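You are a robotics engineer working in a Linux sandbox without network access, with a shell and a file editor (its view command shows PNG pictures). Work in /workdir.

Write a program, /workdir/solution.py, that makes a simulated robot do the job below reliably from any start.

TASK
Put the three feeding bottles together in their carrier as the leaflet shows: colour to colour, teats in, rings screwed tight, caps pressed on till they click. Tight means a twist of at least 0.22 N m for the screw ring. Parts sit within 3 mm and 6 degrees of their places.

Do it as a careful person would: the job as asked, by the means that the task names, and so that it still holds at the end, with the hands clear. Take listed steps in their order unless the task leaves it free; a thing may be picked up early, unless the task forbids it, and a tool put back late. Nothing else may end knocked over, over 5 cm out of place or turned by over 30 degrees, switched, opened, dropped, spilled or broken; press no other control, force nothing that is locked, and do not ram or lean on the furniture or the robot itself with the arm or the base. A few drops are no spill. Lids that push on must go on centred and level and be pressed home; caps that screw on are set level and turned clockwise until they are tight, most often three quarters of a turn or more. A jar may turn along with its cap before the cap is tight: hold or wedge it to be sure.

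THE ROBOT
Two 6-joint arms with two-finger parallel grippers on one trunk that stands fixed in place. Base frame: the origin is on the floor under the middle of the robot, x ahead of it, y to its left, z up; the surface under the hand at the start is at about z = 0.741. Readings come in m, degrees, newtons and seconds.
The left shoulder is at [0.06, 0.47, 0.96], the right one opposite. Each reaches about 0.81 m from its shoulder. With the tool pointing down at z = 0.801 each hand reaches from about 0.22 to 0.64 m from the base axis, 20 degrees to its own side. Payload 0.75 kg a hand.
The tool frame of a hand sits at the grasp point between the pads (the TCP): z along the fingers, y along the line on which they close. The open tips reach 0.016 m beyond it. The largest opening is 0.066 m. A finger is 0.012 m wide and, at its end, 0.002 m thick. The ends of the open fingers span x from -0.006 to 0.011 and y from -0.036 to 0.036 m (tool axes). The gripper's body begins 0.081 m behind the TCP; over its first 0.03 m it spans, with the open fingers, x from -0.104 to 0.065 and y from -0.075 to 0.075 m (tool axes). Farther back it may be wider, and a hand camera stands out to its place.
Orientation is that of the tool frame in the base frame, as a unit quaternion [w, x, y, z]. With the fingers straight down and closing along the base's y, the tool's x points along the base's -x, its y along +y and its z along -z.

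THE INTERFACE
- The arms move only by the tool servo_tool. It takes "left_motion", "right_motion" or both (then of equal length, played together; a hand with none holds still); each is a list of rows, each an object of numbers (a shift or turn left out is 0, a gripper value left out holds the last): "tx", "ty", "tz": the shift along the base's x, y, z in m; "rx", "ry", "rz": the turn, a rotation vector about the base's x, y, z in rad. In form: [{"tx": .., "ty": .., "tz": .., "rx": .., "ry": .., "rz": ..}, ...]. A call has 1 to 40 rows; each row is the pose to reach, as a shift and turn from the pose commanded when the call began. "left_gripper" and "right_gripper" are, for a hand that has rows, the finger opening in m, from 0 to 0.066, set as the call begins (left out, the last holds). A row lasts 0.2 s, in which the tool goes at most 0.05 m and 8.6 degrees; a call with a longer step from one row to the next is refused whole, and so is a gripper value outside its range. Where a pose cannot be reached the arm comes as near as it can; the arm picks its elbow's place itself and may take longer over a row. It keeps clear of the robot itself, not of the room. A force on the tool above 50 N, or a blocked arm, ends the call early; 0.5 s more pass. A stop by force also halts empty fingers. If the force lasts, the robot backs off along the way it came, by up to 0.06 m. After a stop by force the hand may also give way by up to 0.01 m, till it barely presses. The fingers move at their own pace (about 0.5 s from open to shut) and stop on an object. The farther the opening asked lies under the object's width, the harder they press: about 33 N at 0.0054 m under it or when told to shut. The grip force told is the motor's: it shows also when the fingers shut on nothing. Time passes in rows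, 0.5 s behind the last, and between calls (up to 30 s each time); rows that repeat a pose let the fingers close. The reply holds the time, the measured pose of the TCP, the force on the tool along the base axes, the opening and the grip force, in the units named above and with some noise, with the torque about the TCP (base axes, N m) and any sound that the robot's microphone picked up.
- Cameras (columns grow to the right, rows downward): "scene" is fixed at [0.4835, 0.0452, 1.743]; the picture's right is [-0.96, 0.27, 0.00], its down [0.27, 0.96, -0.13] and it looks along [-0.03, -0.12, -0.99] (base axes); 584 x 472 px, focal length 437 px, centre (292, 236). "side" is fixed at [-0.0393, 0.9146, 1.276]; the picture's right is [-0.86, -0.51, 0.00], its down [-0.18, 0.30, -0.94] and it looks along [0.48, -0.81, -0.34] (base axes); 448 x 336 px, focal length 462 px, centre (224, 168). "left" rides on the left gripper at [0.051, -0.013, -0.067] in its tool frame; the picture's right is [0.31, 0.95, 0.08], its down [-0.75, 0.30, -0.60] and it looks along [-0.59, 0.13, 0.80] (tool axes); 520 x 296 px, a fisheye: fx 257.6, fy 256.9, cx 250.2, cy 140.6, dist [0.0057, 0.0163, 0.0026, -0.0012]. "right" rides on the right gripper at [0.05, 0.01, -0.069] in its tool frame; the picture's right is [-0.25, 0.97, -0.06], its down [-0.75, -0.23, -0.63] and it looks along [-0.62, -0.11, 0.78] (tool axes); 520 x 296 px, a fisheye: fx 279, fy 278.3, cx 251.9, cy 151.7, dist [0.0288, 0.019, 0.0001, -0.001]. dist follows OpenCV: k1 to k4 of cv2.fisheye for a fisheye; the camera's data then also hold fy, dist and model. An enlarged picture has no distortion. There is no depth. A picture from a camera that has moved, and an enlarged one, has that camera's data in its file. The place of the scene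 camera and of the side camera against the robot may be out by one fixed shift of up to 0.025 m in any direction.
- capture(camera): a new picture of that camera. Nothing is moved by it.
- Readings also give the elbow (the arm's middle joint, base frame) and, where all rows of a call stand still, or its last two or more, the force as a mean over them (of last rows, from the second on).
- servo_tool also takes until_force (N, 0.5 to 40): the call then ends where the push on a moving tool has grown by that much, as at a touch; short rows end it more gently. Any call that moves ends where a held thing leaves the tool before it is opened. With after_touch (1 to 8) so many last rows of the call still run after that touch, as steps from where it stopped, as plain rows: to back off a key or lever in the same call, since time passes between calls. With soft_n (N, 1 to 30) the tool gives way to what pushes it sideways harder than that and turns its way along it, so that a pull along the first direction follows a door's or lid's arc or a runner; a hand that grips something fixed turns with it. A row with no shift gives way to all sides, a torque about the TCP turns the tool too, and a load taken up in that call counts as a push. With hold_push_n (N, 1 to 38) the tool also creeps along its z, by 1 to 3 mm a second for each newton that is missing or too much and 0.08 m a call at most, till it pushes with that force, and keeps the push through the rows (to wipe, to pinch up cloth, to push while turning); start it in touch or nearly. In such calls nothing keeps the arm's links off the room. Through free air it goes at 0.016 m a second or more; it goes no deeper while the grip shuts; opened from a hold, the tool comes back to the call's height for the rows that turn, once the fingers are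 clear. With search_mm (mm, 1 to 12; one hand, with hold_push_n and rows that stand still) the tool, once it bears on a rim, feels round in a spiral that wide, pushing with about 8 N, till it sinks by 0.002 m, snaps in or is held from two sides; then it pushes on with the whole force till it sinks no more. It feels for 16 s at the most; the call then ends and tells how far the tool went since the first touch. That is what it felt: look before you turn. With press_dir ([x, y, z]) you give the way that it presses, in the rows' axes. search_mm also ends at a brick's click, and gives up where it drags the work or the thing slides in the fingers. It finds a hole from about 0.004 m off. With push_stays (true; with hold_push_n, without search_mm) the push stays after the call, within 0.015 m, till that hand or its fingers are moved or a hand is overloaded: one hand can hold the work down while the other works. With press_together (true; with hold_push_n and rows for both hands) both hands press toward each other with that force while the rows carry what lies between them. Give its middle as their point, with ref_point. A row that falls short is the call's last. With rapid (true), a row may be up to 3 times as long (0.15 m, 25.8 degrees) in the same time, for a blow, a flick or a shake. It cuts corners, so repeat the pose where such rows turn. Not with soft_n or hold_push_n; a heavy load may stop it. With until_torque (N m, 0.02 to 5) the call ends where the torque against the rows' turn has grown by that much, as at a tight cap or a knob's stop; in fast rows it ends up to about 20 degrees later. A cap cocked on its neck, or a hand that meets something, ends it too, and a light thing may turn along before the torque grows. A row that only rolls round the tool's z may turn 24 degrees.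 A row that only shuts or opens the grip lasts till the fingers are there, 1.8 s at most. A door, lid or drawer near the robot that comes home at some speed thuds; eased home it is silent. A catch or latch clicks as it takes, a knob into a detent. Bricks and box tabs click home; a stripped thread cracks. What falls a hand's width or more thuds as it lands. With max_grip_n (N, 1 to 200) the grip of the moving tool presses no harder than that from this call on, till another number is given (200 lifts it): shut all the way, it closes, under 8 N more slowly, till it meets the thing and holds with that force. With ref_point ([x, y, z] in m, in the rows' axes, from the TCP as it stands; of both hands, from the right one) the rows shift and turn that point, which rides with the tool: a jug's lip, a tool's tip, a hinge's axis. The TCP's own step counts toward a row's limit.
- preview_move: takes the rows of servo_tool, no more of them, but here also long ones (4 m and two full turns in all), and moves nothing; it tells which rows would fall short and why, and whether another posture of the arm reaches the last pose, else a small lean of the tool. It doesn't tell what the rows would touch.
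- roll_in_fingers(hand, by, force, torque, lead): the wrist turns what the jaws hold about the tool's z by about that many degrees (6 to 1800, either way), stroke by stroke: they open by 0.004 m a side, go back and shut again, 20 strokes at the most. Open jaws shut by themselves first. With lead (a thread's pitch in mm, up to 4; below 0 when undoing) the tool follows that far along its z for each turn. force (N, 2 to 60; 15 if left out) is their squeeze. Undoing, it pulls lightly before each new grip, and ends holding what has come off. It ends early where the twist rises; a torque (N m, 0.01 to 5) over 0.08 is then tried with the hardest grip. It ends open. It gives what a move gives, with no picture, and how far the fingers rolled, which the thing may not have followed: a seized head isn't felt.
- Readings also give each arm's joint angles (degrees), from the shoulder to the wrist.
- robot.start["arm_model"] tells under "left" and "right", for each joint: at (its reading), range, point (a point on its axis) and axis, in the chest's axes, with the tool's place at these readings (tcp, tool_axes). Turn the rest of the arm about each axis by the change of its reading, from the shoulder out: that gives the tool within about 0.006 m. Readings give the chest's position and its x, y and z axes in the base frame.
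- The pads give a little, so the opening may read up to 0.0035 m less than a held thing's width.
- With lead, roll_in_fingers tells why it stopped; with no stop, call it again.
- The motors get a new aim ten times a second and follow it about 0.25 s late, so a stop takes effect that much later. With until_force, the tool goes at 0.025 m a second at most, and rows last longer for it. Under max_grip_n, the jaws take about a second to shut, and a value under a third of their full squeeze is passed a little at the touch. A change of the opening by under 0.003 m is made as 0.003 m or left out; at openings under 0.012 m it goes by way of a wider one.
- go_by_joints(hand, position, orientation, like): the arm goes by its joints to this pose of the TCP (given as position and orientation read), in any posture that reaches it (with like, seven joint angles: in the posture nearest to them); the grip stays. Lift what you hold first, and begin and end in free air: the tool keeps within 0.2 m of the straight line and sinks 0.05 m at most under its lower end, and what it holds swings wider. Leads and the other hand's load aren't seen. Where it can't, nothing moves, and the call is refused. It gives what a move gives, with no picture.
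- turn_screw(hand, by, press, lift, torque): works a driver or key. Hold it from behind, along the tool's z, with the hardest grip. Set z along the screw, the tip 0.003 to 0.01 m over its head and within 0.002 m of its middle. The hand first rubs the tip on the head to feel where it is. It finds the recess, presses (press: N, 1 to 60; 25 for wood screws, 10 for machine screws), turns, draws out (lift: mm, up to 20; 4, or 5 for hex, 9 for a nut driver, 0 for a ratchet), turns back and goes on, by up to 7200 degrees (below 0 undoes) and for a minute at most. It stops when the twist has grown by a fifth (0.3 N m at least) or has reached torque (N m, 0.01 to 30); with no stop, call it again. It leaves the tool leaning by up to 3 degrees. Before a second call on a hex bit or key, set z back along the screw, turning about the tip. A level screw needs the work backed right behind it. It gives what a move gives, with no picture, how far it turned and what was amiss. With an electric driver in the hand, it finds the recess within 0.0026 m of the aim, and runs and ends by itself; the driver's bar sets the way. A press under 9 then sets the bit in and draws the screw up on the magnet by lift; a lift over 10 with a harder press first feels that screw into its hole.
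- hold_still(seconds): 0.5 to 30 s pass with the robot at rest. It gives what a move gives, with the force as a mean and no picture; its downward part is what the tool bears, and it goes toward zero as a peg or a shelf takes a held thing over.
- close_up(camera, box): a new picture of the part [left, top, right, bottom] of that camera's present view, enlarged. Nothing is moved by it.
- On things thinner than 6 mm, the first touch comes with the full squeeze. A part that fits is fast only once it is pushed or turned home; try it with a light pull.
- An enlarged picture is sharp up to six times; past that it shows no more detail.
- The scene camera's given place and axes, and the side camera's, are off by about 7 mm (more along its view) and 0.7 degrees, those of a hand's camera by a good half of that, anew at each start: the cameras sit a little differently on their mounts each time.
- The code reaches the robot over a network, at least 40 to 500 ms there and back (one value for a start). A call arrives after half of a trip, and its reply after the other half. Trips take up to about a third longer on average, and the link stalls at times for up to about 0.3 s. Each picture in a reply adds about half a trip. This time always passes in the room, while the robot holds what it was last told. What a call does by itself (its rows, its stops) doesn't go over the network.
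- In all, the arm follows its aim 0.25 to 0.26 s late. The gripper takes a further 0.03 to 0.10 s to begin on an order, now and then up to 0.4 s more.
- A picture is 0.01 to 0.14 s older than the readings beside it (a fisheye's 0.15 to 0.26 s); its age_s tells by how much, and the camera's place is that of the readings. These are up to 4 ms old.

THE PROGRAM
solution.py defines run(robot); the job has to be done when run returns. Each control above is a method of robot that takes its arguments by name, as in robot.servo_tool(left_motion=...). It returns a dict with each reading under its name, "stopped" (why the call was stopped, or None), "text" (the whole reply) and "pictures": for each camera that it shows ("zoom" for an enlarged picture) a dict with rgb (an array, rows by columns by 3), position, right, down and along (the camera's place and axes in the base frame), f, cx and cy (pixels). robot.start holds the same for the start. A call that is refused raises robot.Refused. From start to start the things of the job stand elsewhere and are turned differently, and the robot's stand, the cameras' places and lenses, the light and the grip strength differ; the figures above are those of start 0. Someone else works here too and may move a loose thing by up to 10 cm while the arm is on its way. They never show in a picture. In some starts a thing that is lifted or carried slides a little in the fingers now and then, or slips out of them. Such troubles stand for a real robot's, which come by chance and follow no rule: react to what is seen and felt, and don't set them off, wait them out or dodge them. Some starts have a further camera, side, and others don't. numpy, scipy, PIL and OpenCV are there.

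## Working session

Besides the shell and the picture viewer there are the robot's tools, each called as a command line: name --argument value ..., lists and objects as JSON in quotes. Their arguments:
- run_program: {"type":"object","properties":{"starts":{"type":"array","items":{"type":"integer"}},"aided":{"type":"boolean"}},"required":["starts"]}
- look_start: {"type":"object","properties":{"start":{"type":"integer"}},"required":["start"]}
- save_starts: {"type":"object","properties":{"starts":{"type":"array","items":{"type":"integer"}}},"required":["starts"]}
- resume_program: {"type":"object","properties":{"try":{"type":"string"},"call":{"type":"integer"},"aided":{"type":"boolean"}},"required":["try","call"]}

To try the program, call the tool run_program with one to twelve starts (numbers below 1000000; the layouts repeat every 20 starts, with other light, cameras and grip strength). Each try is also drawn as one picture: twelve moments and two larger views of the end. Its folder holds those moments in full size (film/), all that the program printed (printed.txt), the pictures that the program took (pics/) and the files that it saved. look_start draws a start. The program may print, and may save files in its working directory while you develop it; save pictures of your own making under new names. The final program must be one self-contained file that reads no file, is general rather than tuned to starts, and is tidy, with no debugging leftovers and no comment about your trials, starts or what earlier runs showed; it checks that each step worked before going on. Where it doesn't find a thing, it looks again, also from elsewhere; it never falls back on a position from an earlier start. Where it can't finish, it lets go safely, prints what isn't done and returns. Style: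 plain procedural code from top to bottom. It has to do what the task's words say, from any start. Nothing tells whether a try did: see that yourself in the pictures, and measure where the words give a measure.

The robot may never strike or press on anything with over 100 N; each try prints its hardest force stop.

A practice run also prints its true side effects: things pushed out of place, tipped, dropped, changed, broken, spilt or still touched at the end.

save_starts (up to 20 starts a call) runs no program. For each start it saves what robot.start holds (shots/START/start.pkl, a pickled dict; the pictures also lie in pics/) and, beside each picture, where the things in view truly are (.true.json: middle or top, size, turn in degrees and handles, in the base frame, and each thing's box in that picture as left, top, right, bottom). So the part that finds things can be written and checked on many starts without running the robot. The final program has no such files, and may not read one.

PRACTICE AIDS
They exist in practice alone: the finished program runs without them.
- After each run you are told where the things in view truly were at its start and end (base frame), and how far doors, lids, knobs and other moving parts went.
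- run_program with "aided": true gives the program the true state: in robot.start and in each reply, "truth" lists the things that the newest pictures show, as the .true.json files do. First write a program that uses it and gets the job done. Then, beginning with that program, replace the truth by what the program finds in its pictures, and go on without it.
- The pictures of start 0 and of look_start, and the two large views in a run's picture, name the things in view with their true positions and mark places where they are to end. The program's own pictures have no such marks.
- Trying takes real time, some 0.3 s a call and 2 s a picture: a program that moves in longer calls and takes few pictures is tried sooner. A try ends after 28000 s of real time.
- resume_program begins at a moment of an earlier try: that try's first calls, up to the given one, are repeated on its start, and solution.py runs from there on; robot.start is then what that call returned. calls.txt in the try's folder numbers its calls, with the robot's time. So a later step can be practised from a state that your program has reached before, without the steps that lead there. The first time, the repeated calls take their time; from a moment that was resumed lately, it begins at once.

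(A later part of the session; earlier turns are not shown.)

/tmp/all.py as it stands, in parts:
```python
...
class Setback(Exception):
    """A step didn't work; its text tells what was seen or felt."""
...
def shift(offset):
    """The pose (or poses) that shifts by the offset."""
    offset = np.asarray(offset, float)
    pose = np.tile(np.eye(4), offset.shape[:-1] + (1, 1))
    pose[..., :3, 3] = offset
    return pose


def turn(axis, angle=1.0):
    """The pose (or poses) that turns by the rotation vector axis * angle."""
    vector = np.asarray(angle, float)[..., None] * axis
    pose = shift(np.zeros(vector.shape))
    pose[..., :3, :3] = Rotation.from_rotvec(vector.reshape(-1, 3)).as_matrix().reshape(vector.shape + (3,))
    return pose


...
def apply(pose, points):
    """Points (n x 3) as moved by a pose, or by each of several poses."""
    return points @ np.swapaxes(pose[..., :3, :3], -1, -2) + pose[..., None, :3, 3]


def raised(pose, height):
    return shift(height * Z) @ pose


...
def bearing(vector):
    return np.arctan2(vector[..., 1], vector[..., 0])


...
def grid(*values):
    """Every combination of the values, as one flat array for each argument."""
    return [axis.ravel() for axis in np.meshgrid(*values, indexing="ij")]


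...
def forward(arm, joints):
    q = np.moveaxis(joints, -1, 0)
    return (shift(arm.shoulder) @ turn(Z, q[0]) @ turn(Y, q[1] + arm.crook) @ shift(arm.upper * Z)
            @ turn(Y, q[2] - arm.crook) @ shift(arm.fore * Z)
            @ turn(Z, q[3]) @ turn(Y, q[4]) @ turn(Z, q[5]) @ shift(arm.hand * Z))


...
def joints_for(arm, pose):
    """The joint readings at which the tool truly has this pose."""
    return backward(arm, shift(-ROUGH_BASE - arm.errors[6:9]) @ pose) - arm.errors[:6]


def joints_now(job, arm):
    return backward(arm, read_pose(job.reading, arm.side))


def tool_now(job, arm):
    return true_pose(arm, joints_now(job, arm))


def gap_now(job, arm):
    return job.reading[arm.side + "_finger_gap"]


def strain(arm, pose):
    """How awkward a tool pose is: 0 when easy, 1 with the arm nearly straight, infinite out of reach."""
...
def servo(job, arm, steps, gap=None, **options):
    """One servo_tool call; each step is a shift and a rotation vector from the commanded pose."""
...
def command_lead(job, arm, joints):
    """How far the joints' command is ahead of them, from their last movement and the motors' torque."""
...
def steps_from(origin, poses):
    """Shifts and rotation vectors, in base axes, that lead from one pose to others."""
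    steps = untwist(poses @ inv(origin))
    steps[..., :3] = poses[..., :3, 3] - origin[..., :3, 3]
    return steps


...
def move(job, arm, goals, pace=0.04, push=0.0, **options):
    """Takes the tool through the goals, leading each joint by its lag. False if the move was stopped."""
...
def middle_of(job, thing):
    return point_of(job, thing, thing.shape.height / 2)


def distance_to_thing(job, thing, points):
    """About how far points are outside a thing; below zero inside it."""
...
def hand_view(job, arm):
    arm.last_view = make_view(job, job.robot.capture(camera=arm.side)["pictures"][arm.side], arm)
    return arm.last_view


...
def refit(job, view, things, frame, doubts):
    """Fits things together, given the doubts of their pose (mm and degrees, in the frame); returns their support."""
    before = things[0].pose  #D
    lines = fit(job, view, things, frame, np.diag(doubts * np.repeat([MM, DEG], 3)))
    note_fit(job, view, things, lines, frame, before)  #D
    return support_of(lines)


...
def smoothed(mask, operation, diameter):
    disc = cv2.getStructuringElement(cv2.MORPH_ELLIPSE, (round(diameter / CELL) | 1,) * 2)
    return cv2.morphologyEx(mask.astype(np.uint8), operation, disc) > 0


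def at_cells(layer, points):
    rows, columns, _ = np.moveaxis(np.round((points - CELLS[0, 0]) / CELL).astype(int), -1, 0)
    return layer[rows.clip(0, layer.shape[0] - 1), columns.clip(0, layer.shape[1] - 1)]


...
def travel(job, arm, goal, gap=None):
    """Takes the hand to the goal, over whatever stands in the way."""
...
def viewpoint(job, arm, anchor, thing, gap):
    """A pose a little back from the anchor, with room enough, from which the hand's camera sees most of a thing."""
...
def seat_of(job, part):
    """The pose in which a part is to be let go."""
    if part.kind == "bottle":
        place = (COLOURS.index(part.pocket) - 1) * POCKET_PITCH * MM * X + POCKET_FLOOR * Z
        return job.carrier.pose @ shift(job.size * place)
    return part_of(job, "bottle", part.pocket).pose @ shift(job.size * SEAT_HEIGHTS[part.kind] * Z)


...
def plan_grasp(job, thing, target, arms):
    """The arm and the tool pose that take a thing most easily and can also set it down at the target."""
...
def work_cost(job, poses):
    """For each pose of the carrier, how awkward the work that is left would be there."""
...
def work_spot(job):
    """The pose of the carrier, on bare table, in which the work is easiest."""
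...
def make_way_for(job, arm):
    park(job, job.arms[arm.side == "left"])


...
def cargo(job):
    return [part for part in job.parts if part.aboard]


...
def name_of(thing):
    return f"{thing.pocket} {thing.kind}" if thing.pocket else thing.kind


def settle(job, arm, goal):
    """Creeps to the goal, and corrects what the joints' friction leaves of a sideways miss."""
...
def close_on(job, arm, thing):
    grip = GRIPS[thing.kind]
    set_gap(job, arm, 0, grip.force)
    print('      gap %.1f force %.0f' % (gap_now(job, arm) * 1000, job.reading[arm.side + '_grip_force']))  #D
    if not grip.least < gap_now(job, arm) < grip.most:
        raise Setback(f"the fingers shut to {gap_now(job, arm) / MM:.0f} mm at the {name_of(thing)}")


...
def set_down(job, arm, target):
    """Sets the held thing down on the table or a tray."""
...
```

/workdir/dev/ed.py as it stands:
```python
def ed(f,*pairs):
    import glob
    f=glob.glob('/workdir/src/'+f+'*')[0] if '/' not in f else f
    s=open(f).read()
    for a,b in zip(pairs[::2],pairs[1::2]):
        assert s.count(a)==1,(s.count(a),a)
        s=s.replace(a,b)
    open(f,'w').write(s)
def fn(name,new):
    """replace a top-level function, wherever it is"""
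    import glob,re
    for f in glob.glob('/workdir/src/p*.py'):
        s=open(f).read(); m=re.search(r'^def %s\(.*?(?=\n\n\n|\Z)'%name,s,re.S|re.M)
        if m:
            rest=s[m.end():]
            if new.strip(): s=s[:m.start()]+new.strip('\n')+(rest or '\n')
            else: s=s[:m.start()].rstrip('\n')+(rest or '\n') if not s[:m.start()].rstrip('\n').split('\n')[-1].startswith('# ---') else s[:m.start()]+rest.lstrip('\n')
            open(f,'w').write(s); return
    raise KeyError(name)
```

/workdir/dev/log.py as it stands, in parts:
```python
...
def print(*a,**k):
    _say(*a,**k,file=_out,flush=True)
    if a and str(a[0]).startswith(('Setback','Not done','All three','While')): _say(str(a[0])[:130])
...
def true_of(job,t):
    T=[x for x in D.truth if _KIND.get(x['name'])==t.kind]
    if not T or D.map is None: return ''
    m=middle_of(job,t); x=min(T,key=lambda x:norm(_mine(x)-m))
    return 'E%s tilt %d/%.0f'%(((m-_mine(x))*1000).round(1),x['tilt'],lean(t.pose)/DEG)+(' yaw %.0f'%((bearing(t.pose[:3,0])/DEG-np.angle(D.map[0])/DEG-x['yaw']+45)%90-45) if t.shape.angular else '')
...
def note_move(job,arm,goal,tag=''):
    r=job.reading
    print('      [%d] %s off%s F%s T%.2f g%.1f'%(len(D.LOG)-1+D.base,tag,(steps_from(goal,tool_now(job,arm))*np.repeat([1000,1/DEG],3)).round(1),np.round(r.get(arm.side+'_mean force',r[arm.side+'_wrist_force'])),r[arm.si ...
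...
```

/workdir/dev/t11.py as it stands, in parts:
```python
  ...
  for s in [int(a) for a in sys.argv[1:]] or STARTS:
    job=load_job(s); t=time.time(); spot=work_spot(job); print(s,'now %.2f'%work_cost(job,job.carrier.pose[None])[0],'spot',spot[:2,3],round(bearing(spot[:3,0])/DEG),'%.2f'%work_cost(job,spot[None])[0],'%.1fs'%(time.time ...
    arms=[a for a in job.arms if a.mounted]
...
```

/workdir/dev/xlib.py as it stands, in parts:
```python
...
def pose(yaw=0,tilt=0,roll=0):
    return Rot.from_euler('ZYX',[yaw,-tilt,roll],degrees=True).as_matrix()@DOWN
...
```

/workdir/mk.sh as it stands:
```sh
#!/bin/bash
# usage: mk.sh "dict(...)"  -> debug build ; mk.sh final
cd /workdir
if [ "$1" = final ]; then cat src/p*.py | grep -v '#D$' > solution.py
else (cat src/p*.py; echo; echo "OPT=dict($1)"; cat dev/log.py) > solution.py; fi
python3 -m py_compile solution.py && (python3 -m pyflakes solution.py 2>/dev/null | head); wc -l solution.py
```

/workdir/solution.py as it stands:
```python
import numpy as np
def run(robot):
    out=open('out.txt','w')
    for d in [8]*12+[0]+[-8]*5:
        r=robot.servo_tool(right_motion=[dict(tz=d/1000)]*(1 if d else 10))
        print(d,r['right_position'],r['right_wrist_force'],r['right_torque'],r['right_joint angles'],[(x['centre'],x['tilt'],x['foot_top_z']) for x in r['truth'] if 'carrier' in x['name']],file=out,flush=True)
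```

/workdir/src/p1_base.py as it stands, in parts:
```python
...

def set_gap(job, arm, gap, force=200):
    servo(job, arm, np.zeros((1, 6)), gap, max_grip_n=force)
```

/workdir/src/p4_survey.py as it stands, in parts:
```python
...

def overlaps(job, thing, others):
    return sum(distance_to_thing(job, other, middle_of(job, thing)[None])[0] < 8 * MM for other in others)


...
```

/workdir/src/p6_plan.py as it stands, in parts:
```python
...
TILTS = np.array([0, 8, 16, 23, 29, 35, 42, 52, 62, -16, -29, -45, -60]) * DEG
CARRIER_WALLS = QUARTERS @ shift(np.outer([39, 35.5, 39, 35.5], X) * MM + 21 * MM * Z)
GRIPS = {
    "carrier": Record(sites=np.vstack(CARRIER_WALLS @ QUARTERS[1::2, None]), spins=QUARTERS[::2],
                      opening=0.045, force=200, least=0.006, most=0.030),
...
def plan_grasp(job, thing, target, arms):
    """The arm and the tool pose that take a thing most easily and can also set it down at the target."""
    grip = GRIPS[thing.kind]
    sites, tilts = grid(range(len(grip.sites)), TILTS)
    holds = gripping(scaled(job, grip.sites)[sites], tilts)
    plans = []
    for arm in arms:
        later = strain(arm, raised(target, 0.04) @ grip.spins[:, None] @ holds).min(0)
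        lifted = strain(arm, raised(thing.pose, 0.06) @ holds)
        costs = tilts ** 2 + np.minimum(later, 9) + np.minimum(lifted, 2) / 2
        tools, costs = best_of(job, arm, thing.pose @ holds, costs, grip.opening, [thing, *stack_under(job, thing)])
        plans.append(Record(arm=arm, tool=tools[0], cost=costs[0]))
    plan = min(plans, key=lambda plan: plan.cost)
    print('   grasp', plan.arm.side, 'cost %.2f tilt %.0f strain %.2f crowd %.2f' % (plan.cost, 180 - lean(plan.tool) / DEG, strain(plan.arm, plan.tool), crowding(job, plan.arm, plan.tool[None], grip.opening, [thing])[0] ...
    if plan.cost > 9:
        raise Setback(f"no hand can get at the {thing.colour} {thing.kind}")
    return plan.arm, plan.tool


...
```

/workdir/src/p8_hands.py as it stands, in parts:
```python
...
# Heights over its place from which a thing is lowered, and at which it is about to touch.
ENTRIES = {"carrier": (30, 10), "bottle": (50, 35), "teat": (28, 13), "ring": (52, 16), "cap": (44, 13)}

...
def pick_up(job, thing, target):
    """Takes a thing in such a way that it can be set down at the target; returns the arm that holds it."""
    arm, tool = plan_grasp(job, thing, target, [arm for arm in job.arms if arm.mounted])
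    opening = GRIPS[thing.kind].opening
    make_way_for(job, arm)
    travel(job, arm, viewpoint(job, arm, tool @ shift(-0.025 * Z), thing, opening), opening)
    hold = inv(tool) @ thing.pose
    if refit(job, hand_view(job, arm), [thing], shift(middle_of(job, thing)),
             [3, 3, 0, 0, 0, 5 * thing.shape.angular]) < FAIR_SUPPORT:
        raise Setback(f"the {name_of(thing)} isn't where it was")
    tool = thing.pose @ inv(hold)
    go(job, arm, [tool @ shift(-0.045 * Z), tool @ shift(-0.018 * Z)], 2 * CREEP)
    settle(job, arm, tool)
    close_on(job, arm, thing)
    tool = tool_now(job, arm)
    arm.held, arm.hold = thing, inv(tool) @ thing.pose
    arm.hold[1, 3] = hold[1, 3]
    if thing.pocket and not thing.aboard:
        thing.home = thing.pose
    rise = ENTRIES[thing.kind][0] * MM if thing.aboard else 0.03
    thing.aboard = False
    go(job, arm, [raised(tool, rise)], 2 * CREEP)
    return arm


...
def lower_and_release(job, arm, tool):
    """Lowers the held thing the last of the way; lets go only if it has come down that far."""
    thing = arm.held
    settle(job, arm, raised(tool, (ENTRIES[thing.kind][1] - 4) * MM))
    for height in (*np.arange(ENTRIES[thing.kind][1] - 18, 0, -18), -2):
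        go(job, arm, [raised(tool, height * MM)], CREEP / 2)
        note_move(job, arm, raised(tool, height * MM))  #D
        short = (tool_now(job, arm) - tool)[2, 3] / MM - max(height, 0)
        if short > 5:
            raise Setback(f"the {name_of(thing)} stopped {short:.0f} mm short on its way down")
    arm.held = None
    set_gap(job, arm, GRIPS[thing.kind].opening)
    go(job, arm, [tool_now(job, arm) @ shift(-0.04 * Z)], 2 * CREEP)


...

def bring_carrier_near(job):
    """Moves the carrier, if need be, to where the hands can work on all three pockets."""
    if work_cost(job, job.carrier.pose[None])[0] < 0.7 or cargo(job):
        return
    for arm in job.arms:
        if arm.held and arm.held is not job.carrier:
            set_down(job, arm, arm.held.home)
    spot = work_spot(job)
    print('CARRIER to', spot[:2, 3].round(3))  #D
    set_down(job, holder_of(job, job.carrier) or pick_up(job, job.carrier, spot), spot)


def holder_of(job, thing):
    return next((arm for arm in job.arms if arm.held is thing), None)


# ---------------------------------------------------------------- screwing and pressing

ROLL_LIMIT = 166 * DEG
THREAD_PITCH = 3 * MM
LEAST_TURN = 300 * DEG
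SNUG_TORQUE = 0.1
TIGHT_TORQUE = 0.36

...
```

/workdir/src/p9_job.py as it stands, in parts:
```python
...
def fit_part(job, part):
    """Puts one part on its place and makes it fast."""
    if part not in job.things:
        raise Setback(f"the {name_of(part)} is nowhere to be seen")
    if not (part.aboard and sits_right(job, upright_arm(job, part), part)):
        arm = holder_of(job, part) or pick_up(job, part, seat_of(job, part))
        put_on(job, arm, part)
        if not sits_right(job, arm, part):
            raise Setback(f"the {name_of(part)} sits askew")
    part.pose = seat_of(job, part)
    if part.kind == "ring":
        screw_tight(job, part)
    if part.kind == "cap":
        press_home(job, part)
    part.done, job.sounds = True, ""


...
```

```bash
cd /workdir; python3 - <<'E'
import sys; sys.path.insert(0,'dev')
from ed import *
ed('p6','''CARRIER_WALLS = QUARTERS @ shift(np.outer([39, 35.5, 39, 35.5], X) * MM + 21 * MM * Z)
''','''CARRIER_WALLS = np.vstack([shift(np.column_stack(grid([-113, -39, 39, 113], 0, 22)) * MM) @ QUARTERS[1],
                           shift(np.column_stack(grid([-78, 0, 78], [-35.5, 35.5], 22)) * MM)])
''','np.vstack(CARRIER_WALLS @ QUARTERS[1::2, None]), spins=QUARTERS[::2]','np.vstack(CARRIER_WALLS @ QUARTERS[::2, None]), spins=QUARTERS[:1]',
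'''        later = strain(arm, raised(target, 0.04) @ grip.spins[:, None] @ holds).min(0)
''','''        placings = raised(target, 0.04) @ grip.spins[:, None] @ holds
        rolls = joints_for(arm, placings)[..., 5] - joints_for(arm, thing.pose @ holds)[:, 5]
        later = (strain(arm, placings) + 9 * (abs(rolls) > np.pi)).min(0)
''','costs = tilts ** 2 + np.minimum(later, 9)','costs = tilts ** 2 + 8 * norm(grip.sites[sites, :2, 3], axis=1) + np.minimum(later, 9)',
' + np.minimum(lifted, 2) / 2\n',' + np.minimum(lifted, 2) / 2\n')
fn('work_spot','''
def slide_way(job):
    """The poses through which the carrier slides, past the trays, to a bare spot where the work is easy."""
    carrier = job.carrier
    under = distance_to_thing(job, carrier, CELLS + 0.01 * Z) < 0.03
    free = smoothed((job.table.bare | under) & ~job.table.trays, cv2.MORPH_ERODE, 0.03)
    depths = CELL * cv2.distanceTransform((~free).astype(np.uint8), cv2.DIST_L2, 3)
    offsets = CELLS[::3, ::3][free[::3, ::3]] - carrier.pose[:3, 3]
    places, angles = grid(np.flatnonzero(norm(offsets, axis=1) < 0.45), np.arange(-90, 91, 15) * DEG)
    costs = (work_cost(job, shift(offsets[places]) @ carrier.pose @ turn(Z, angles))
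             + 0.5 * norm(offsets[places], axis=1) + 0.1 * abs(angles))
    chosen = np.argsort(costs)[:800]
    shares = np.linspace(0, 1, 13)[1:, None]
    ways = shift(shares[..., None] * offsets[places[chosen]]) @ carrier.pose @ turn(Z, shares ** 2 * angles[chosen])
    overlaps = at_cells(depths, apply(ways, job.size * carrier.shape.skin[::4])).max(-1)
    best = np.argmin(costs[chosen] + 10 * overlaps.max(0) + 40 * overlaps[-1])
    print('   slide', offsets[places[chosen[best]]][:2] * 1000, round(angles[chosen[best]] / DEG), 'work %.2f' % work_cost(job, ways[-1:, best])[0], 'overlap', (overlaps[:, best] * 1000).round())  #D
    return ways[:, best]
'''.replace('overlaps','intrusions'))
fn('pick_up','''
def take_hold(job, thing, target):
    """Grips a thing in such a way that it can be brought to the target; returns the arm that holds it."""
    arm, tool = plan_grasp(job, thing, target, [arm for arm in job.arms if arm.mounted])
    opening = GRIPS[thing.kind].opening
    make_way_for(job, arm)
    travel(job, arm, viewpoint(job, arm, tool @ shift(-0.025 * Z), thing, opening), opening)
    hold = inv(tool) @ thing.pose
    if refit(job, hand_view(job, arm), [thing], shift(middle_of(job, thing)),
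             [3, 3, 0, 0, 0, 5 * thing.shape.angular]) < FAIR_SUPPORT:
        raise Setback(f"the {name_of(thing)} isn't where it was")
    tool = thing.pose @ inv(hold)
    go(job, arm, [tool @ shift(-0.045 * Z), tool @ shift(-0.022 * Z)], 2 * CREEP)
    settle(job, arm, tool)
    close_on(job, arm, thing)
    arm.held, arm.hold = thing, inv(tool_now(job, arm)) @ thing.pose
    arm.hold[1, 3] = hold[1, 3]
    return arm


def pick_up(job, part):
    arm = take_hold(job, part, seat_of(job, part))
    rise = ENTRIES[part.kind][0] * MM if part.aboard else 0.03
    part.home, part.aboard = part.home if part.aboard else part.pose, False
    go(job, arm, [raised(tool_now(job, arm), rise)], 2 * CREEP)
    return arm


def release(job, arm):
    opening, arm.held = GRIPS[arm.held.kind].opening, None
    set_gap(job, arm, opening)
    go(job, arm, [tool_now(job, arm) @ shift(-0.04 * Z)], 2 * CREEP)
''')
ed('p8','''    arm.held = None
    set_gap(job, arm, GRIPS[thing.kind].opening)
    go(job, arm, [tool_now(job, arm) @ shift(-0.04 * Z)], 2 * CREEP)
''','''    release(job, arm)
''','"carrier": (30, 10), ','')
fn('bring_carrier_near','''
def bring_carrier_near(job):
    """Slides the carrier, if need be, to where the hands can work on all three pockets. It is too heavy to lift."""
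    carrier = job.carrier
    if work_cost(job, carrier.pose[None])[0] < 0.7 or cargo(job):
        return
    for arm in job.arms:
        if arm.held:
            set_down(job, arm, arm.held.home)
    way = slide_way(job)
    arm = take_hold(job, carrier, way[-1])
    for stretch in np.split(way, 3):
        go(job, arm, stretch @ inv(arm.hold), 2 * CREEP)
        note_move(job, arm, stretch[-1] @ inv(arm.hold), true_of(job, carrier))  #D
    relax(job, arm)
    carrier.pose = shift(carrier.pose[:3, 3] * [1, 1, 0]) @ turn(Z, bearing(carrier.pose[:3, 0]))
    release(job, arm)
    travel(job, arm, viewpoint(job, arm, tool_now(job, arm), carrier, gap_now(job, arm)))
    if refit(job, hand_view(job, arm), [carrier], carrier.pose, [6, 6, 0, 0, 0, 6]) < SURE_SUPPORT:
        raise Setback("the carrier hasn't followed the hand")
    if work_cost(job, carrier.pose[None])[0] > 0.7:
        raise Setback("the carrier is still hard to reach")
''')
ed('p1','''def set_gap(''','''def relax(job, arm):
    """Takes the strain out of an arm that is in touch with something, so that it won't spring when it lets go."""
    joints = joints_now(job, arm)
    servo(job, arm, [steps_from(forward(arm, joints + command_lead(job, arm, joints)), forward(arm, joints))])
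    arm.lagging = arm.pushing = np.zeros(6)


def set_gap(''')
ed('p9','pick_up(job, part, seat_of(job, part))','pick_up(job, part)','''        tool = tool_now(job, arm)
        if tool[2, 3] < 0.2:
            move(job, arm, [tool])
''','''        if arm.held is job.carrier:
            arm.held = None
        tool = tool_now(job, arm)
        if tool[2, 3] < 0.2:
            relax(job, arm)
''')
ed('dev/t11.py','spot=work_spot(job)','spot=slide_way(job)[-1]')
E
python3 dev/t11.py | grep -v "^     b"; ./mk.sh "setbacks=1,resume='/workdir/runs/020_start100/job039.pkl'"
```

```text
   slide [-245.9   82.3] 0 work 0.19 overlap [0. 0. 5. 0. 7. 0. 0. 0. 0. 0. 0. 0.]
100 now inf spot [ 0.24 -0.02] 100 0.19 0.7s
   grasp right cost 0.34 tilt 8 strain 0.00 crowd 0.00 [ 40.  46.  73.   9.  55. -62.]
   slide [-314.77  134.75] 0 work 0.22 overlap [ 0.  0.  0.  5. 14. 19. 24. 18.  0.  0.  0.  0.]
101 now inf spot [ 0.26 -0.02] -97 0.22 0.7s
   grasp right cost 0.42 tilt 16 strain 0.01 crowd 0.00 [ 30.  49.  68.  15.  53. -59.]
   slide [-251.66  -84.78] -15 work 0.17 overlap [0. 0. 0. 0. 0. 0. 0. 0. 0. 0. 0. 0.]
102 now inf spot [0.3  0.02] 128 0.17 0.7s
   grasp left cost 0.47 tilt 23 strain 0.01 crowd 0.00 [-40.  50.  69.   0.  39.  -5.]
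   slide [-251.42  -32.99] 0 work 0.16 overlap [0. 0. 0. 0. 0. 0. 0. 0. 0. 0. 0. 0.]
103 now inf spot [ 0.3  -0.01] 40 0.16 0.6s
   grasp left cost 0.76 tilt 35 strain 0.05 crowd 0.00 [-45.  55.  64.  -7.  26.   9.]
   slide [-310.88  -25.31] 0 work 0.17 overlap [0. 0. 0. 0. 0. 0. 0. 0. 0. 0. 0. 0.]
104 now inf spot [0.29 0.02] 119 0.17 0.8s
   grasp left cost 0.87 tilt 16 strain 0.05 crowd 0.00 [-36.  52.  64.  -9.  51.  31.]
   slide [-300.73   70.44] 15 work 0.11 overlap [0. 0. 0. 0. 0. 0. 0. 0. 0. 0. 0. 0.]
105 now inf spot [0.29 0.02] -44 0.11 0.6s
   grasp right cost 0.84 tilt 35 strain 0.10 crowd 0.00 [36. 57. 61. -5. 29.  8.]
   slide [-284.75   14.36] -45 work 0.13 overlap [0. 0. 0. 0. 0. 0. 0. 0. 0. 0. 0. 0.]
106 now inf spot [0.29 0.02] -50 0.13 0.8s
   grasp left cost 1.04 tilt 23 strain 0.10 crowd 0.00 [-51.  55.  61.  26.  48. -55.]
   slide [-268.31    1.59] -15 work 0.18 overlap [0. 0. 0. 0. 0. 0. 0. 0. 0. 0. 0. 0.]
107 now inf spot [0.26 0.01] -83 0.18 0.7s
   grasp right cost 0.76 tilt 35 strain 0.04 crowd 0.00 [ 48.  53.  66. -30.  34.  42.]
   slide [-279.57  -70.4 ] 0 work 0.17 overlap [0. 0. 0. 0. 0. 0. 0. 0. 0. 0. 0. 0.]
108 now inf spot [ 0.3  -0.04] -177 0.17 0.7s
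   grasp left cost 1.04 tilt 29 strain 0.03 crowd 0.00 [-50.  53.  66.  31.  48. 107.]
   slide [-282.24  -72.35] 0 work 0.16 overlap [0. 0. 0. 0. 0. 0. 0. 0. 0. 0. 0. 0.]
109 now inf spot [ 0.29 -0.01] -122 0.16 0.6s
   grasp left cost 0.71 tilt 35 strain 0.01 crowd 0.00 [-36.  52.  69.   6.  27.  -7.]
   slide [-271.09   -2.98] -75 work 0.19 overlap [0. 0. 0. 0. 0. 0. 0. 0. 0. 0. 0. 0.]
110 now inf spot [0.3  0.05] 171 0.19 0.7s
   grasp left cost 0.75 tilt 35 strain 0.03 crowd 0.00 [-40.  55.  66.  23.  25. -31.]
   slide [1.6  5.38] 0 work 0.00 overlap [0. 0. 0. 0. 0. 0. 0. 0. 0. 0. 0. 0.]
16 now 0.00 spot [ 0.42 -0.41] 130 0.00 0.3s
   grasp right cost 0.31 tilt 0 strain 0.00 crowd 0.00 [  4.  20. 124.   1.  36.  53.]
1616 solution.py
```

resume_program --try "020_start100" --call 39 --aided true

```text
start 100: the program ran to its end; ended at 186 s after 33 calls; force stops 0; side effects: none; picture: runs/022_start100/film.png
truly, at the start (base frame, m): bottle carrier middle [0.491, -0.104, 0.758], turned 100.0 degrees; feeding bottle middle [0.442, 0.231, 0.791], turned -113.0 degrees; bottle teat middle [0.444, 0.133, 0.765], turned -44.0 degrees; feeding bottle middle [0.611, 0.226, 0.791], turned 16.0 degrees; bottle teat middle [0.539, 0.132, 0.765], turned -121.0 degrees; feeding bottle middle [0.531, 0.218, 0.791], turned -9.0 degrees; bottle teat middle [0.61, 0.152, 0.765], turned 26.0 degrees; screw ring middle [0.416, -0.263, 0.755], turned 132.0 degrees; teat cap middle [0.459, -0.381, 0.763], turned 7.0 degrees; screw ring middle [0.577, -0.342, 0.755], turned -103.0 degrees; teat cap middle [0.565, -0.402, 0.763], turned 146.0 degrees; screw ring middle [0.485, -0.295, 0.755], turned 117.0 degrees; teat cap middle [0.391, -0.347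, 0.763], turned 66.0 degrees; ring drying tray middle [0.488, -0.348, 0.747], turned -107.0 degrees; bottle drying tray middle [0.524, 0.169, 0.747], turned -87.0 degrees; leaflet middle [0.794, -0.117, 0.874], turned -92.0 degrees
truly, at the end (base frame, m): bottle carrier middle [0.254, -0.021, 0.758], turned 101.0 degrees; feeding bottle middle [0.443, 0.23, 0.791], turned -114.0 degrees; bottle teat middle [0.444, 0.133, 0.765], turned -44.0 degrees; feeding bottle middle [0.611, 0.226, 0.791], turned 16.0 degrees; bottle teat middle [0.539, 0.132, 0.765], turned -121.0 degrees; feeding bottle middle [0.531, 0.218, 0.791], turned -9.0 degrees; bottle teat middle [0.61, 0.152, 0.765], turned 26.0 degrees; screw ring middle [0.416, -0.263, 0.755], turned 132.0 degrees; teat cap middle [0.459, -0.381, 0.763], turned 7.0 degrees; screw ring middle [0.577, -0.342, 0.755], turned -103.0 degrees; teat cap middle [0.565, -0.402, 0.763], turned 146.0 degrees; screw ring middle [0.485, -0.295, 0.755], turned 117.0 degrees; teat cap middle [0.391, -0.347, 0.763], turned 66.0 degrees; ring drying tray middle [0.488, -0.348, 0.747], turned -107.0 degrees
Setback: the carrier isn't where it was
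Not done: pink bottle, blue bottle, green bottle, pink teat, blue teat, green teat, pink ring, blue ring, green ring, pink cap, bl
cpu 2 s, calls 34
```

```bash
cd /workdir; head -100 runs/022_start100/out.txt
```

```text
==== pink bottle call 39 t 112
   slide [-231.3   82.1] 0 work 0.21 overlap [0. 0. 0. 0. 5. 0. 0. 0. 0. 0. 0. 0.]
   grasp right cost 0.32 tilt 8 strain 0.00 crowd 0.00 [ 40.  46.  73.   9.  55. -62.]
    #41 fit carrier sup 0.89 share 0.82 d[-0.1  0.1  0.   0.   0.   0.1] E[-0.6 -0.5  0.1] tilt 0/0 yaw 1
      [43]  off[ 1.3  1.1  1.1 -0.   0.1 -0. ] F[-4. -5.  2.] T0.05 g45.0
      [44]  off[-0.7  0.5 -1.9 -0.   0.1 -0. ] F[ 7.  6. -4.] T0.00 g45.0
      gap 15.6 force 31
      [46] E[1.  1.5 1.2] tilt 1/1 yaw -0 off[ 16.2 -12.2   0.7  -0.1  -0.7  -1.8] F[11.  4.  0.] T0.03 g15.6
      [47] E[0.9 1.8 0.9] tilt 0/0 yaw -1 off[ 3.6  3.6  0.8  0.  -0.   0. ] F[9. 4. 0.] T-0.02 g15.6
      [48] E[0.9 2.5 1.4] tilt 0/0 yaw -0 off[-0.2  2.   1.1  0.3 -0.2  1.4] F[ 6.  5. -1.] T0.22 g15.6
    #53 fit carrier sup 0.81 share 0.78 d[-1.8  0.5  0.   0.   0.   0.5] E[1.  0.7 0.1] tilt 0/0 yaw 1
   grasp left cost 0.19 tilt 23 strain 0.00 crowd 0.00 [-35.  18. 115.  12.  25. -16.]
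    #56 fit bottle sup 0.84 share 0.73 d[0.4 0.2 0.  0.  0.  0.4] E[0.5 0.5 0.1] tilt 0/0 yaw -1
      [58]  off[ 0.5  0.5  0.1  0.  -0.3  0.1] F[-4.  4.  2.] T0.04 g60.0
      gap 37.0 force 31
    #61 fit held bottle sup 0.78 share 0.47 d[-0.  -0.2 -0.5 -0.1 -0.2  0.2] E[0.5 0.1 0.7] tilt 0/0 yaw -1
   place cost 0.06 [-69.  42.  69.  -3.  45.  14.]
    #63 fit held bottle sup 0.83 share 0.46 d[-0.2  0.1  0.3 -0.4 -0.2 -0.5] E[ 0.1 -0.3 -0.5] tilt 0/0 yaw 0
    #63 fit carrier sup 0.00 share 0.00 d[-0.  0.  0.  0.  0. -0.] E[1.  0.7 0.1] tilt 0/0 yaw 1
Setback: the carrier isn't where it was
     at call 63
    #64 fit held bottle sup 0.82 share 0.46 d[-0.1  0.   0.1 -0.2 -0.  -0.4] E[ 0.2 -0.4 -0.5] tilt 0/0 yaw 1
   place cost 1.48 [-35.  18. 114.  10.  25. -14.]
      [66]  off[-0.2 -0.3 -0.7 -0.  -0.1 -0.1] F[ 1. -0.  3.] T0.04 g37.0
      [67]  off[ 0.2 -0.   0.4  0.1 -0.1  0. ] F[ 1. -1.  2.] T0.06 g37.0
      [68]  off[ 1.1 -0.6  2.5 -0.1 -0.  -0.2] F[-0.  1.  8.] T0.10 g37.0
Not done: pink bottle, blue bottle, green bottle, pink teat, blue teat, green teat, pink ring, blue ring, green ring, pink cap, blue cap, green cap
```

```bash
cd /workdir && wc -l src/*.py && cat mk.sh && cat src/p1_base.py
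```

```text
  260 src/p1_base.py
  183 src/p2_shapes.py
  130 src/p3_fit.py
  156 src/p4_survey.py
   88 src/p5_calib.py
  210 src/p6_plan.py
  133 src/p7_find.py
  284 src/p8_hands.py
   88 src/p9_job.py
 1532 total
#!/bin/bash
# usage: mk.sh "dict(...)"  -> debug build ; mk.sh final
cd /workdir
if [ "$1" = final ]; then cat src/p*.py | grep -v '#D$' > solution.py
else (cat src/p*.py; echo; echo "OPT=dict($1)"; cat dev/log.py) > solution.py; fi
python3 -m py_compile solution.py && (python3 -m pyflakes solution.py 2>/dev/null | head); wc -l solution.py
"""Puts three feeding bottles together in their carrier: bottles, teats, screw rings, caps.

Poses are 4 x 4 matrices in the table's frame: the base's axes, with heights counted from the table top.
Where the arms and cameras truly stand in that frame is measured from the pictures.
"""

from itertools import permutations, product
from types import SimpleNamespace as Record

import cv2
import numpy as np
from numpy.linalg import inv, norm
from scipy.spatial.transform import Rotation

X, Y, Z = np.eye(3)
MM = 0.001
DEG = np.pi / 180
ROUGH_BASE = -0.741 * Z

# The joints: how far each trails its command, how well the force reading tells that, and its sag per m of reach.
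JOINTS = [0, 1, 3, 4, 5, 6]
JOINT_LAG = np.array([0.14, 0.78, 0.38, 0.13, 0.18, 0.19]) * DEG
JOINT_LAG_DOUBT = np.array([0.4, 0.35, 0.25, 0.2, 0.2, 0.5]) * DEG
JOINT_REVERSAL = np.array([0.04, 0.12, 0.1, 0.1, 0.1, 0.1]) * DEG
JOINT_SAG = np.array([0.0, -2.4, -0.7, 0.0, 0.0, 0.0]) * DEG
FREE_STIFFNESS = np.array([80.0, 90.0, 90.0, 40.0, 40.0, 15.0])
LOADED_STIFFNESS = np.array([300.0, 330.0, 550.0, 100.0, 100.0, 15.0])

# Where the fingertips bear on a thing, in the tool's frame.
PAD = np.array([3, 0, 13]) * MM


class Setback(Exception):
    """A step didn't work; its text tells what was seen or felt."""


# ---------------------------------------------------------------- poses

def shift(offset):
    """The pose (or poses) that shifts by the offset."""
    offset = np.asarray(offset, float)
    pose = np.tile(np.eye(4), offset.shape[:-1] + (1, 1))
    pose[..., :3, 3] = offset
    return pose


def turn(axis, angle=1.0):
    """The pose (or poses) that turns by the rotation vector axis * angle."""
    vector = np.asarray(angle, float)[..., None] * axis
    pose = shift(np.zeros(vector.shape))
    pose[..., :3, :3] = Rotation.from_rotvec(vector.reshape(-1, 3)).as_matrix().reshape(vector.shape + (3,))
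    return pose


def twist(six):
    return shift(six[..., :3]) @ turn(six[..., 3:])


def untwist(pose):
    return np.concatenate([pose[..., :3, 3], Rotation.from_matrix(pose[..., :3, :3]).as_rotvec()], -1)


def apply(pose, points):
    """Points (n x 3) as moved by a pose, or by each of several poses."""
    return points @ np.swapaxes(pose[..., :3, :3], -1, -2) + pose[..., None, :3, 3]


def raised(pose, height):
    return shift(height * Z) @ pose


def lean(pose):
    """The angle between a pose's z axis and the vertical."""
    return np.arccos(np.clip(pose[..., 2, 2], -1, 1))


def bearing(vector):
    return np.arctan2(vector[..., 1], vector[..., 0])


def dot(first, second):
    return np.einsum("...i,...i", first, second)


def grid(*values):
    """Every combination of the values, as one flat array for each argument."""
    return [axis.ravel() for axis in np.meshgrid(*values, indexing="ij")]


# ---------------------------------------------------------------- arms

def read_pose(reading, side):
    pose = shift(reading[side + "_position"])
    pose[:3, :3] = Rotation.from_quat(np.roll(reading[side + "_orientation"], -1)).as_matrix()
    return pose


def told_camera_pose(picture):
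    pose = shift(picture["position"])
    axes = np.column_stack([picture["right"], picture["down"], picture["along"]])
    pose[:3, :3] = Rotation.from_matrix(axes).as_matrix()
    return pose


def make_arm(start, side):
    """An arm's measures. Its errors are: six joint offsets, the base's shift, the camera's shift and turn."""
    model = start["arm_model"][side]
    _, shoulder, elbow, _, wrist, _ = np.array(model["point"])[JOINTS]
    upper = elbow - shoulder
    outward = turn(Z, bearing(wrist - shoulder))[:3, 0]
    return Record(
        side=side, shoulder=shoulder + start["chest position"],
        upper=norm(upper), fore=norm(wrist - elbow), hand=norm(model["tcp"] - wrist),
        crook=np.arctan2(upper @ outward, upper[2]) - model["at"][1] * DEG,
        limits=np.array(model["range"])[JOINTS] * DEG,
        mount=inv(read_pose(start, side)) @ told_camera_pose(start["pictures"][side]),
        errors=None, mounted=False, lagging=np.zeros(6), pushing=np.zeros(6), held=None, hold=None)


def forward(arm, joints):
    q = np.moveaxis(joints, -1, 0)
    return (shift(arm.shoulder) @ turn(Z, q[0]) @ turn(Y, q[1] + arm.crook) @ shift(arm.upper * Z)
            @ turn(Y, q[2] - arm.crook) @ shift(arm.fore * Z)
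            @ turn(Z, q[3]) @ turn(Y, q[4]) @ turn(Z, q[5]) @ shift(arm.hand * Z))


def backward(arm, pose):
    wrist = pose[..., :3, 3] - arm.hand * pose[..., :3, 2] - arm.shoulder
    cosine = ((wrist ** 2).sum(-1) - arm.upper ** 2 - arm.fore ** 2) / (2 * arm.upper * arm.fore)
    bend = np.arccos(np.clip(cosine, -1, np.cos(6 * DEG)))
    pitch = (np.arctan2(norm(wrist[..., :2], axis=-1), wrist[..., 2])
             - np.arctan2(arm.fore * np.sin(bend), arm.upper + arm.fore * np.cos(bend)))
    rest = inv(turn(Z, bearing(wrist)) @ turn(Y, pitch + bend)) @ pose
    return np.stack([bearing(wrist), pitch - arm.crook, bend + arm.crook, bearing(rest[..., :3, 2]),
                     lean(rest), np.arctan2(rest[..., 2, 1], -rest[..., 2, 0])], -1)


def true_pose(arm, joints):
    """Where the tool truly is at these joint readings."""
    return shift(ROUGH_BASE + arm.errors[6:9]) @ forward(arm, joints + arm.errors[:6])


def joints_for(arm, pose):
    """The joint readings at which the tool truly has this pose."""
    return backward(arm, shift(-ROUGH_BASE - arm.errors[6:9]) @ pose) - arm.errors[:6]


def joints_now(job, arm):
    return backward(arm, read_pose(job.reading, arm.side))


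def tool_now(job, arm):
    return true_pose(arm, joints_now(job, arm))


def gap_now(job, arm):
    return job.reading[arm.side + "_finger_gap"]


def strain(arm, pose):
    """How awkward a tool pose is: 0 when easy, 1 with the arm nearly straight, infinite out of reach."""
    joints = joints_for(arm, pose)
    bend = joints[..., 2] - arm.crook
    within = ((joints > arm.limits[:, 0] + 3 * DEG) & (joints < arm.limits[:, 1] - 3 * DEG)).all(-1)
    usable = within & (bend > 22 * DEG) & (bend < 152 * DEG) & (joints[..., 4] > 15 * DEG)
    return np.where(usable, np.clip((62 * DEG - bend) / (40 * DEG), 0, 1) ** 2, np.inf)


# ---------------------------------------------------------------- moving

def servo(job, arm, steps, gap=None, **options):
    """One servo_tool call; each step is a shift and a rotation vector from the commanded pose."""
    names = ("tx", "ty", "tz", "rx", "ry", "rz")
    options[arm.side + "_motion"] = [dict(zip(names, map(float, step))) for step in steps]
    if gap is not None:
        options[arm.side + "_gripper"] = float(gap)
    job.reading = job.robot.servo_tool(**options)
    job.sounds += job.reading.get("heard") or ""
    if arm.held:
        arm.held.pose = tool_now(job, arm) @ arm.hold
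    return job.reading


def command_lead(job, arm, joints):
    """How far the joints' command is ahead of them, from their last movement and the motors' torque."""
    force = job.reading.get(arm.side + "_mean force", job.reading[arm.side + "_wrist_force"])
    wrench = np.concatenate([force, job.reading[arm.side + "_torque"]])
    wrist = forward(arm, joints + 1e-5 * np.eye(7, 6)) @ shift(-arm.hand * Z)
    felt = -(steps_from(wrist[6], wrist[:6]) / 1e-5) @ wrench / FREE_STIFFNESS
    free = np.clip(felt, -1.5 * JOINT_LAG, 1.5 * JOINT_LAG)
    felt = free + (felt - free) * FREE_STIFFNESS / LOADED_STIFFNESS
    return np.clip(arm.lagging * JOINT_LAG + arm.pushing, felt - JOINT_LAG_DOUBT, felt + JOINT_LAG_DOUBT)


def push_lead(arm, joints, push):
    """How far the joints' command has to be ahead of them for the fingertips to push straight down so hard."""
    heights = (forward(arm, joints + 1e-5 * np.eye(7, 6)) @ shift(PAD))[:, 2, 3]
    return push * (heights[6] - heights[:6]) / 1e-5 / LOADED_STIFFNESS


def steps_from(origin, poses):
    """Shifts and rotation vectors, in base axes, that lead from one pose to others."""
    steps = untwist(poses @ inv(origin))
    steps[..., :3] = poses[..., :3, 3] - origin[..., :3, 3]
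    return steps


def path_through(arm, corners, pace):
    """Tool poses along straight lines through the corners, one a row, easing in and out."""
    corners = np.array(corners)
    joints = joints_for(arm, corners)
    legs = steps_from(corners[:-1], corners[1:])
    swing = np.maximum(norm(legs[:, 3:], axis=1), abs(np.diff(joints[:, 5])))
    marks = np.cumsum(np.r_[0, np.maximum(norm(legs[:, :3], axis=1), 0.28 * swing) + 1e-6])
    way = [marks[-1]]
    while way[0] > 0:
        way.insert(0, way[0] - min(pace, 1 * MM + 1.2 * (marks[-1] - way[0]), 8 * MM + 0.5 * way[0]))
    between = np.column_stack([np.interp(way[1:], marks, column) for column in np.c_[joints, corners[:, :3, 3]].T])
    path = true_pose(arm, between[:, :6])
    path[:, :3, 3] = between[:, 6:]
    return path


def move(job, arm, goals, pace=0.04, push=0.0, **options):
    """Takes the tool through the goals, leading each joint by its lag. False if the move was stopped."""
    joints = joints_now(job, arm)
    commands = [joints + command_lead(job, arm, joints)]
    arm.pushing = push_lead(arm, joints, push)
    for target in joints_for(arm, path_through(arm, [true_pose(arm, joints), *goals], pace)):
        arm.lagging = np.clip(arm.lagging + (target - joints) / JOINT_REVERSAL, -1, 1)
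        joints = target
        command = target + arm.lagging * JOINT_LAG + arm.pushing
        step = steps_from(forward(arm, commands[-1]), forward(arm, command))
        rows = int(max(norm(step[:3]) / 0.047, norm(step[3:]) / (8.3 * DEG))) + 1
        commands.extend(np.linspace(commands[-1], command, rows + 1)[1:])
    commands = np.array(commands + commands[-1:])
    wrists = (forward(arm, commands) @ shift(-arm.hand * Z))[:, :2, 3] - arm.shoulder[:2]
    poses = forward(arm, commands + np.outer(norm(wrists, axis=1), JOINT_SAG))
    for first in range(0, len(poses) - 1, 40):
        if servo(job, arm, steps_from(poses[first], poses[first + 1:first + 41]), **options)["stopped"]:
            arm.lagging = arm.pushing = np.zeros(6)
            return False
    return True


def go(job, arm, goals, pace=0.04, **options):
    """A move that has to run to its end."""
    if not move(job, arm, goals, pace, **options):
        raise Setback(f"the {arm.side} arm was stopped: {job.reading['stopped']}")


def relax(job, arm):
    """Takes the strain out of an arm that is in touch with something, so that it won't spring when it lets go."""
    joints = joints_now(job, arm)
    servo(job, arm, [steps_from(forward(arm, joints + command_lead(job, arm, joints)), forward(arm, joints))])
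    arm.lagging = arm.pushing = np.zeros(6)


def set_gap(job, arm, gap, force=200):
    servo(job, arm, np.zeros((1, 6)), gap, max_grip_n=force)
```

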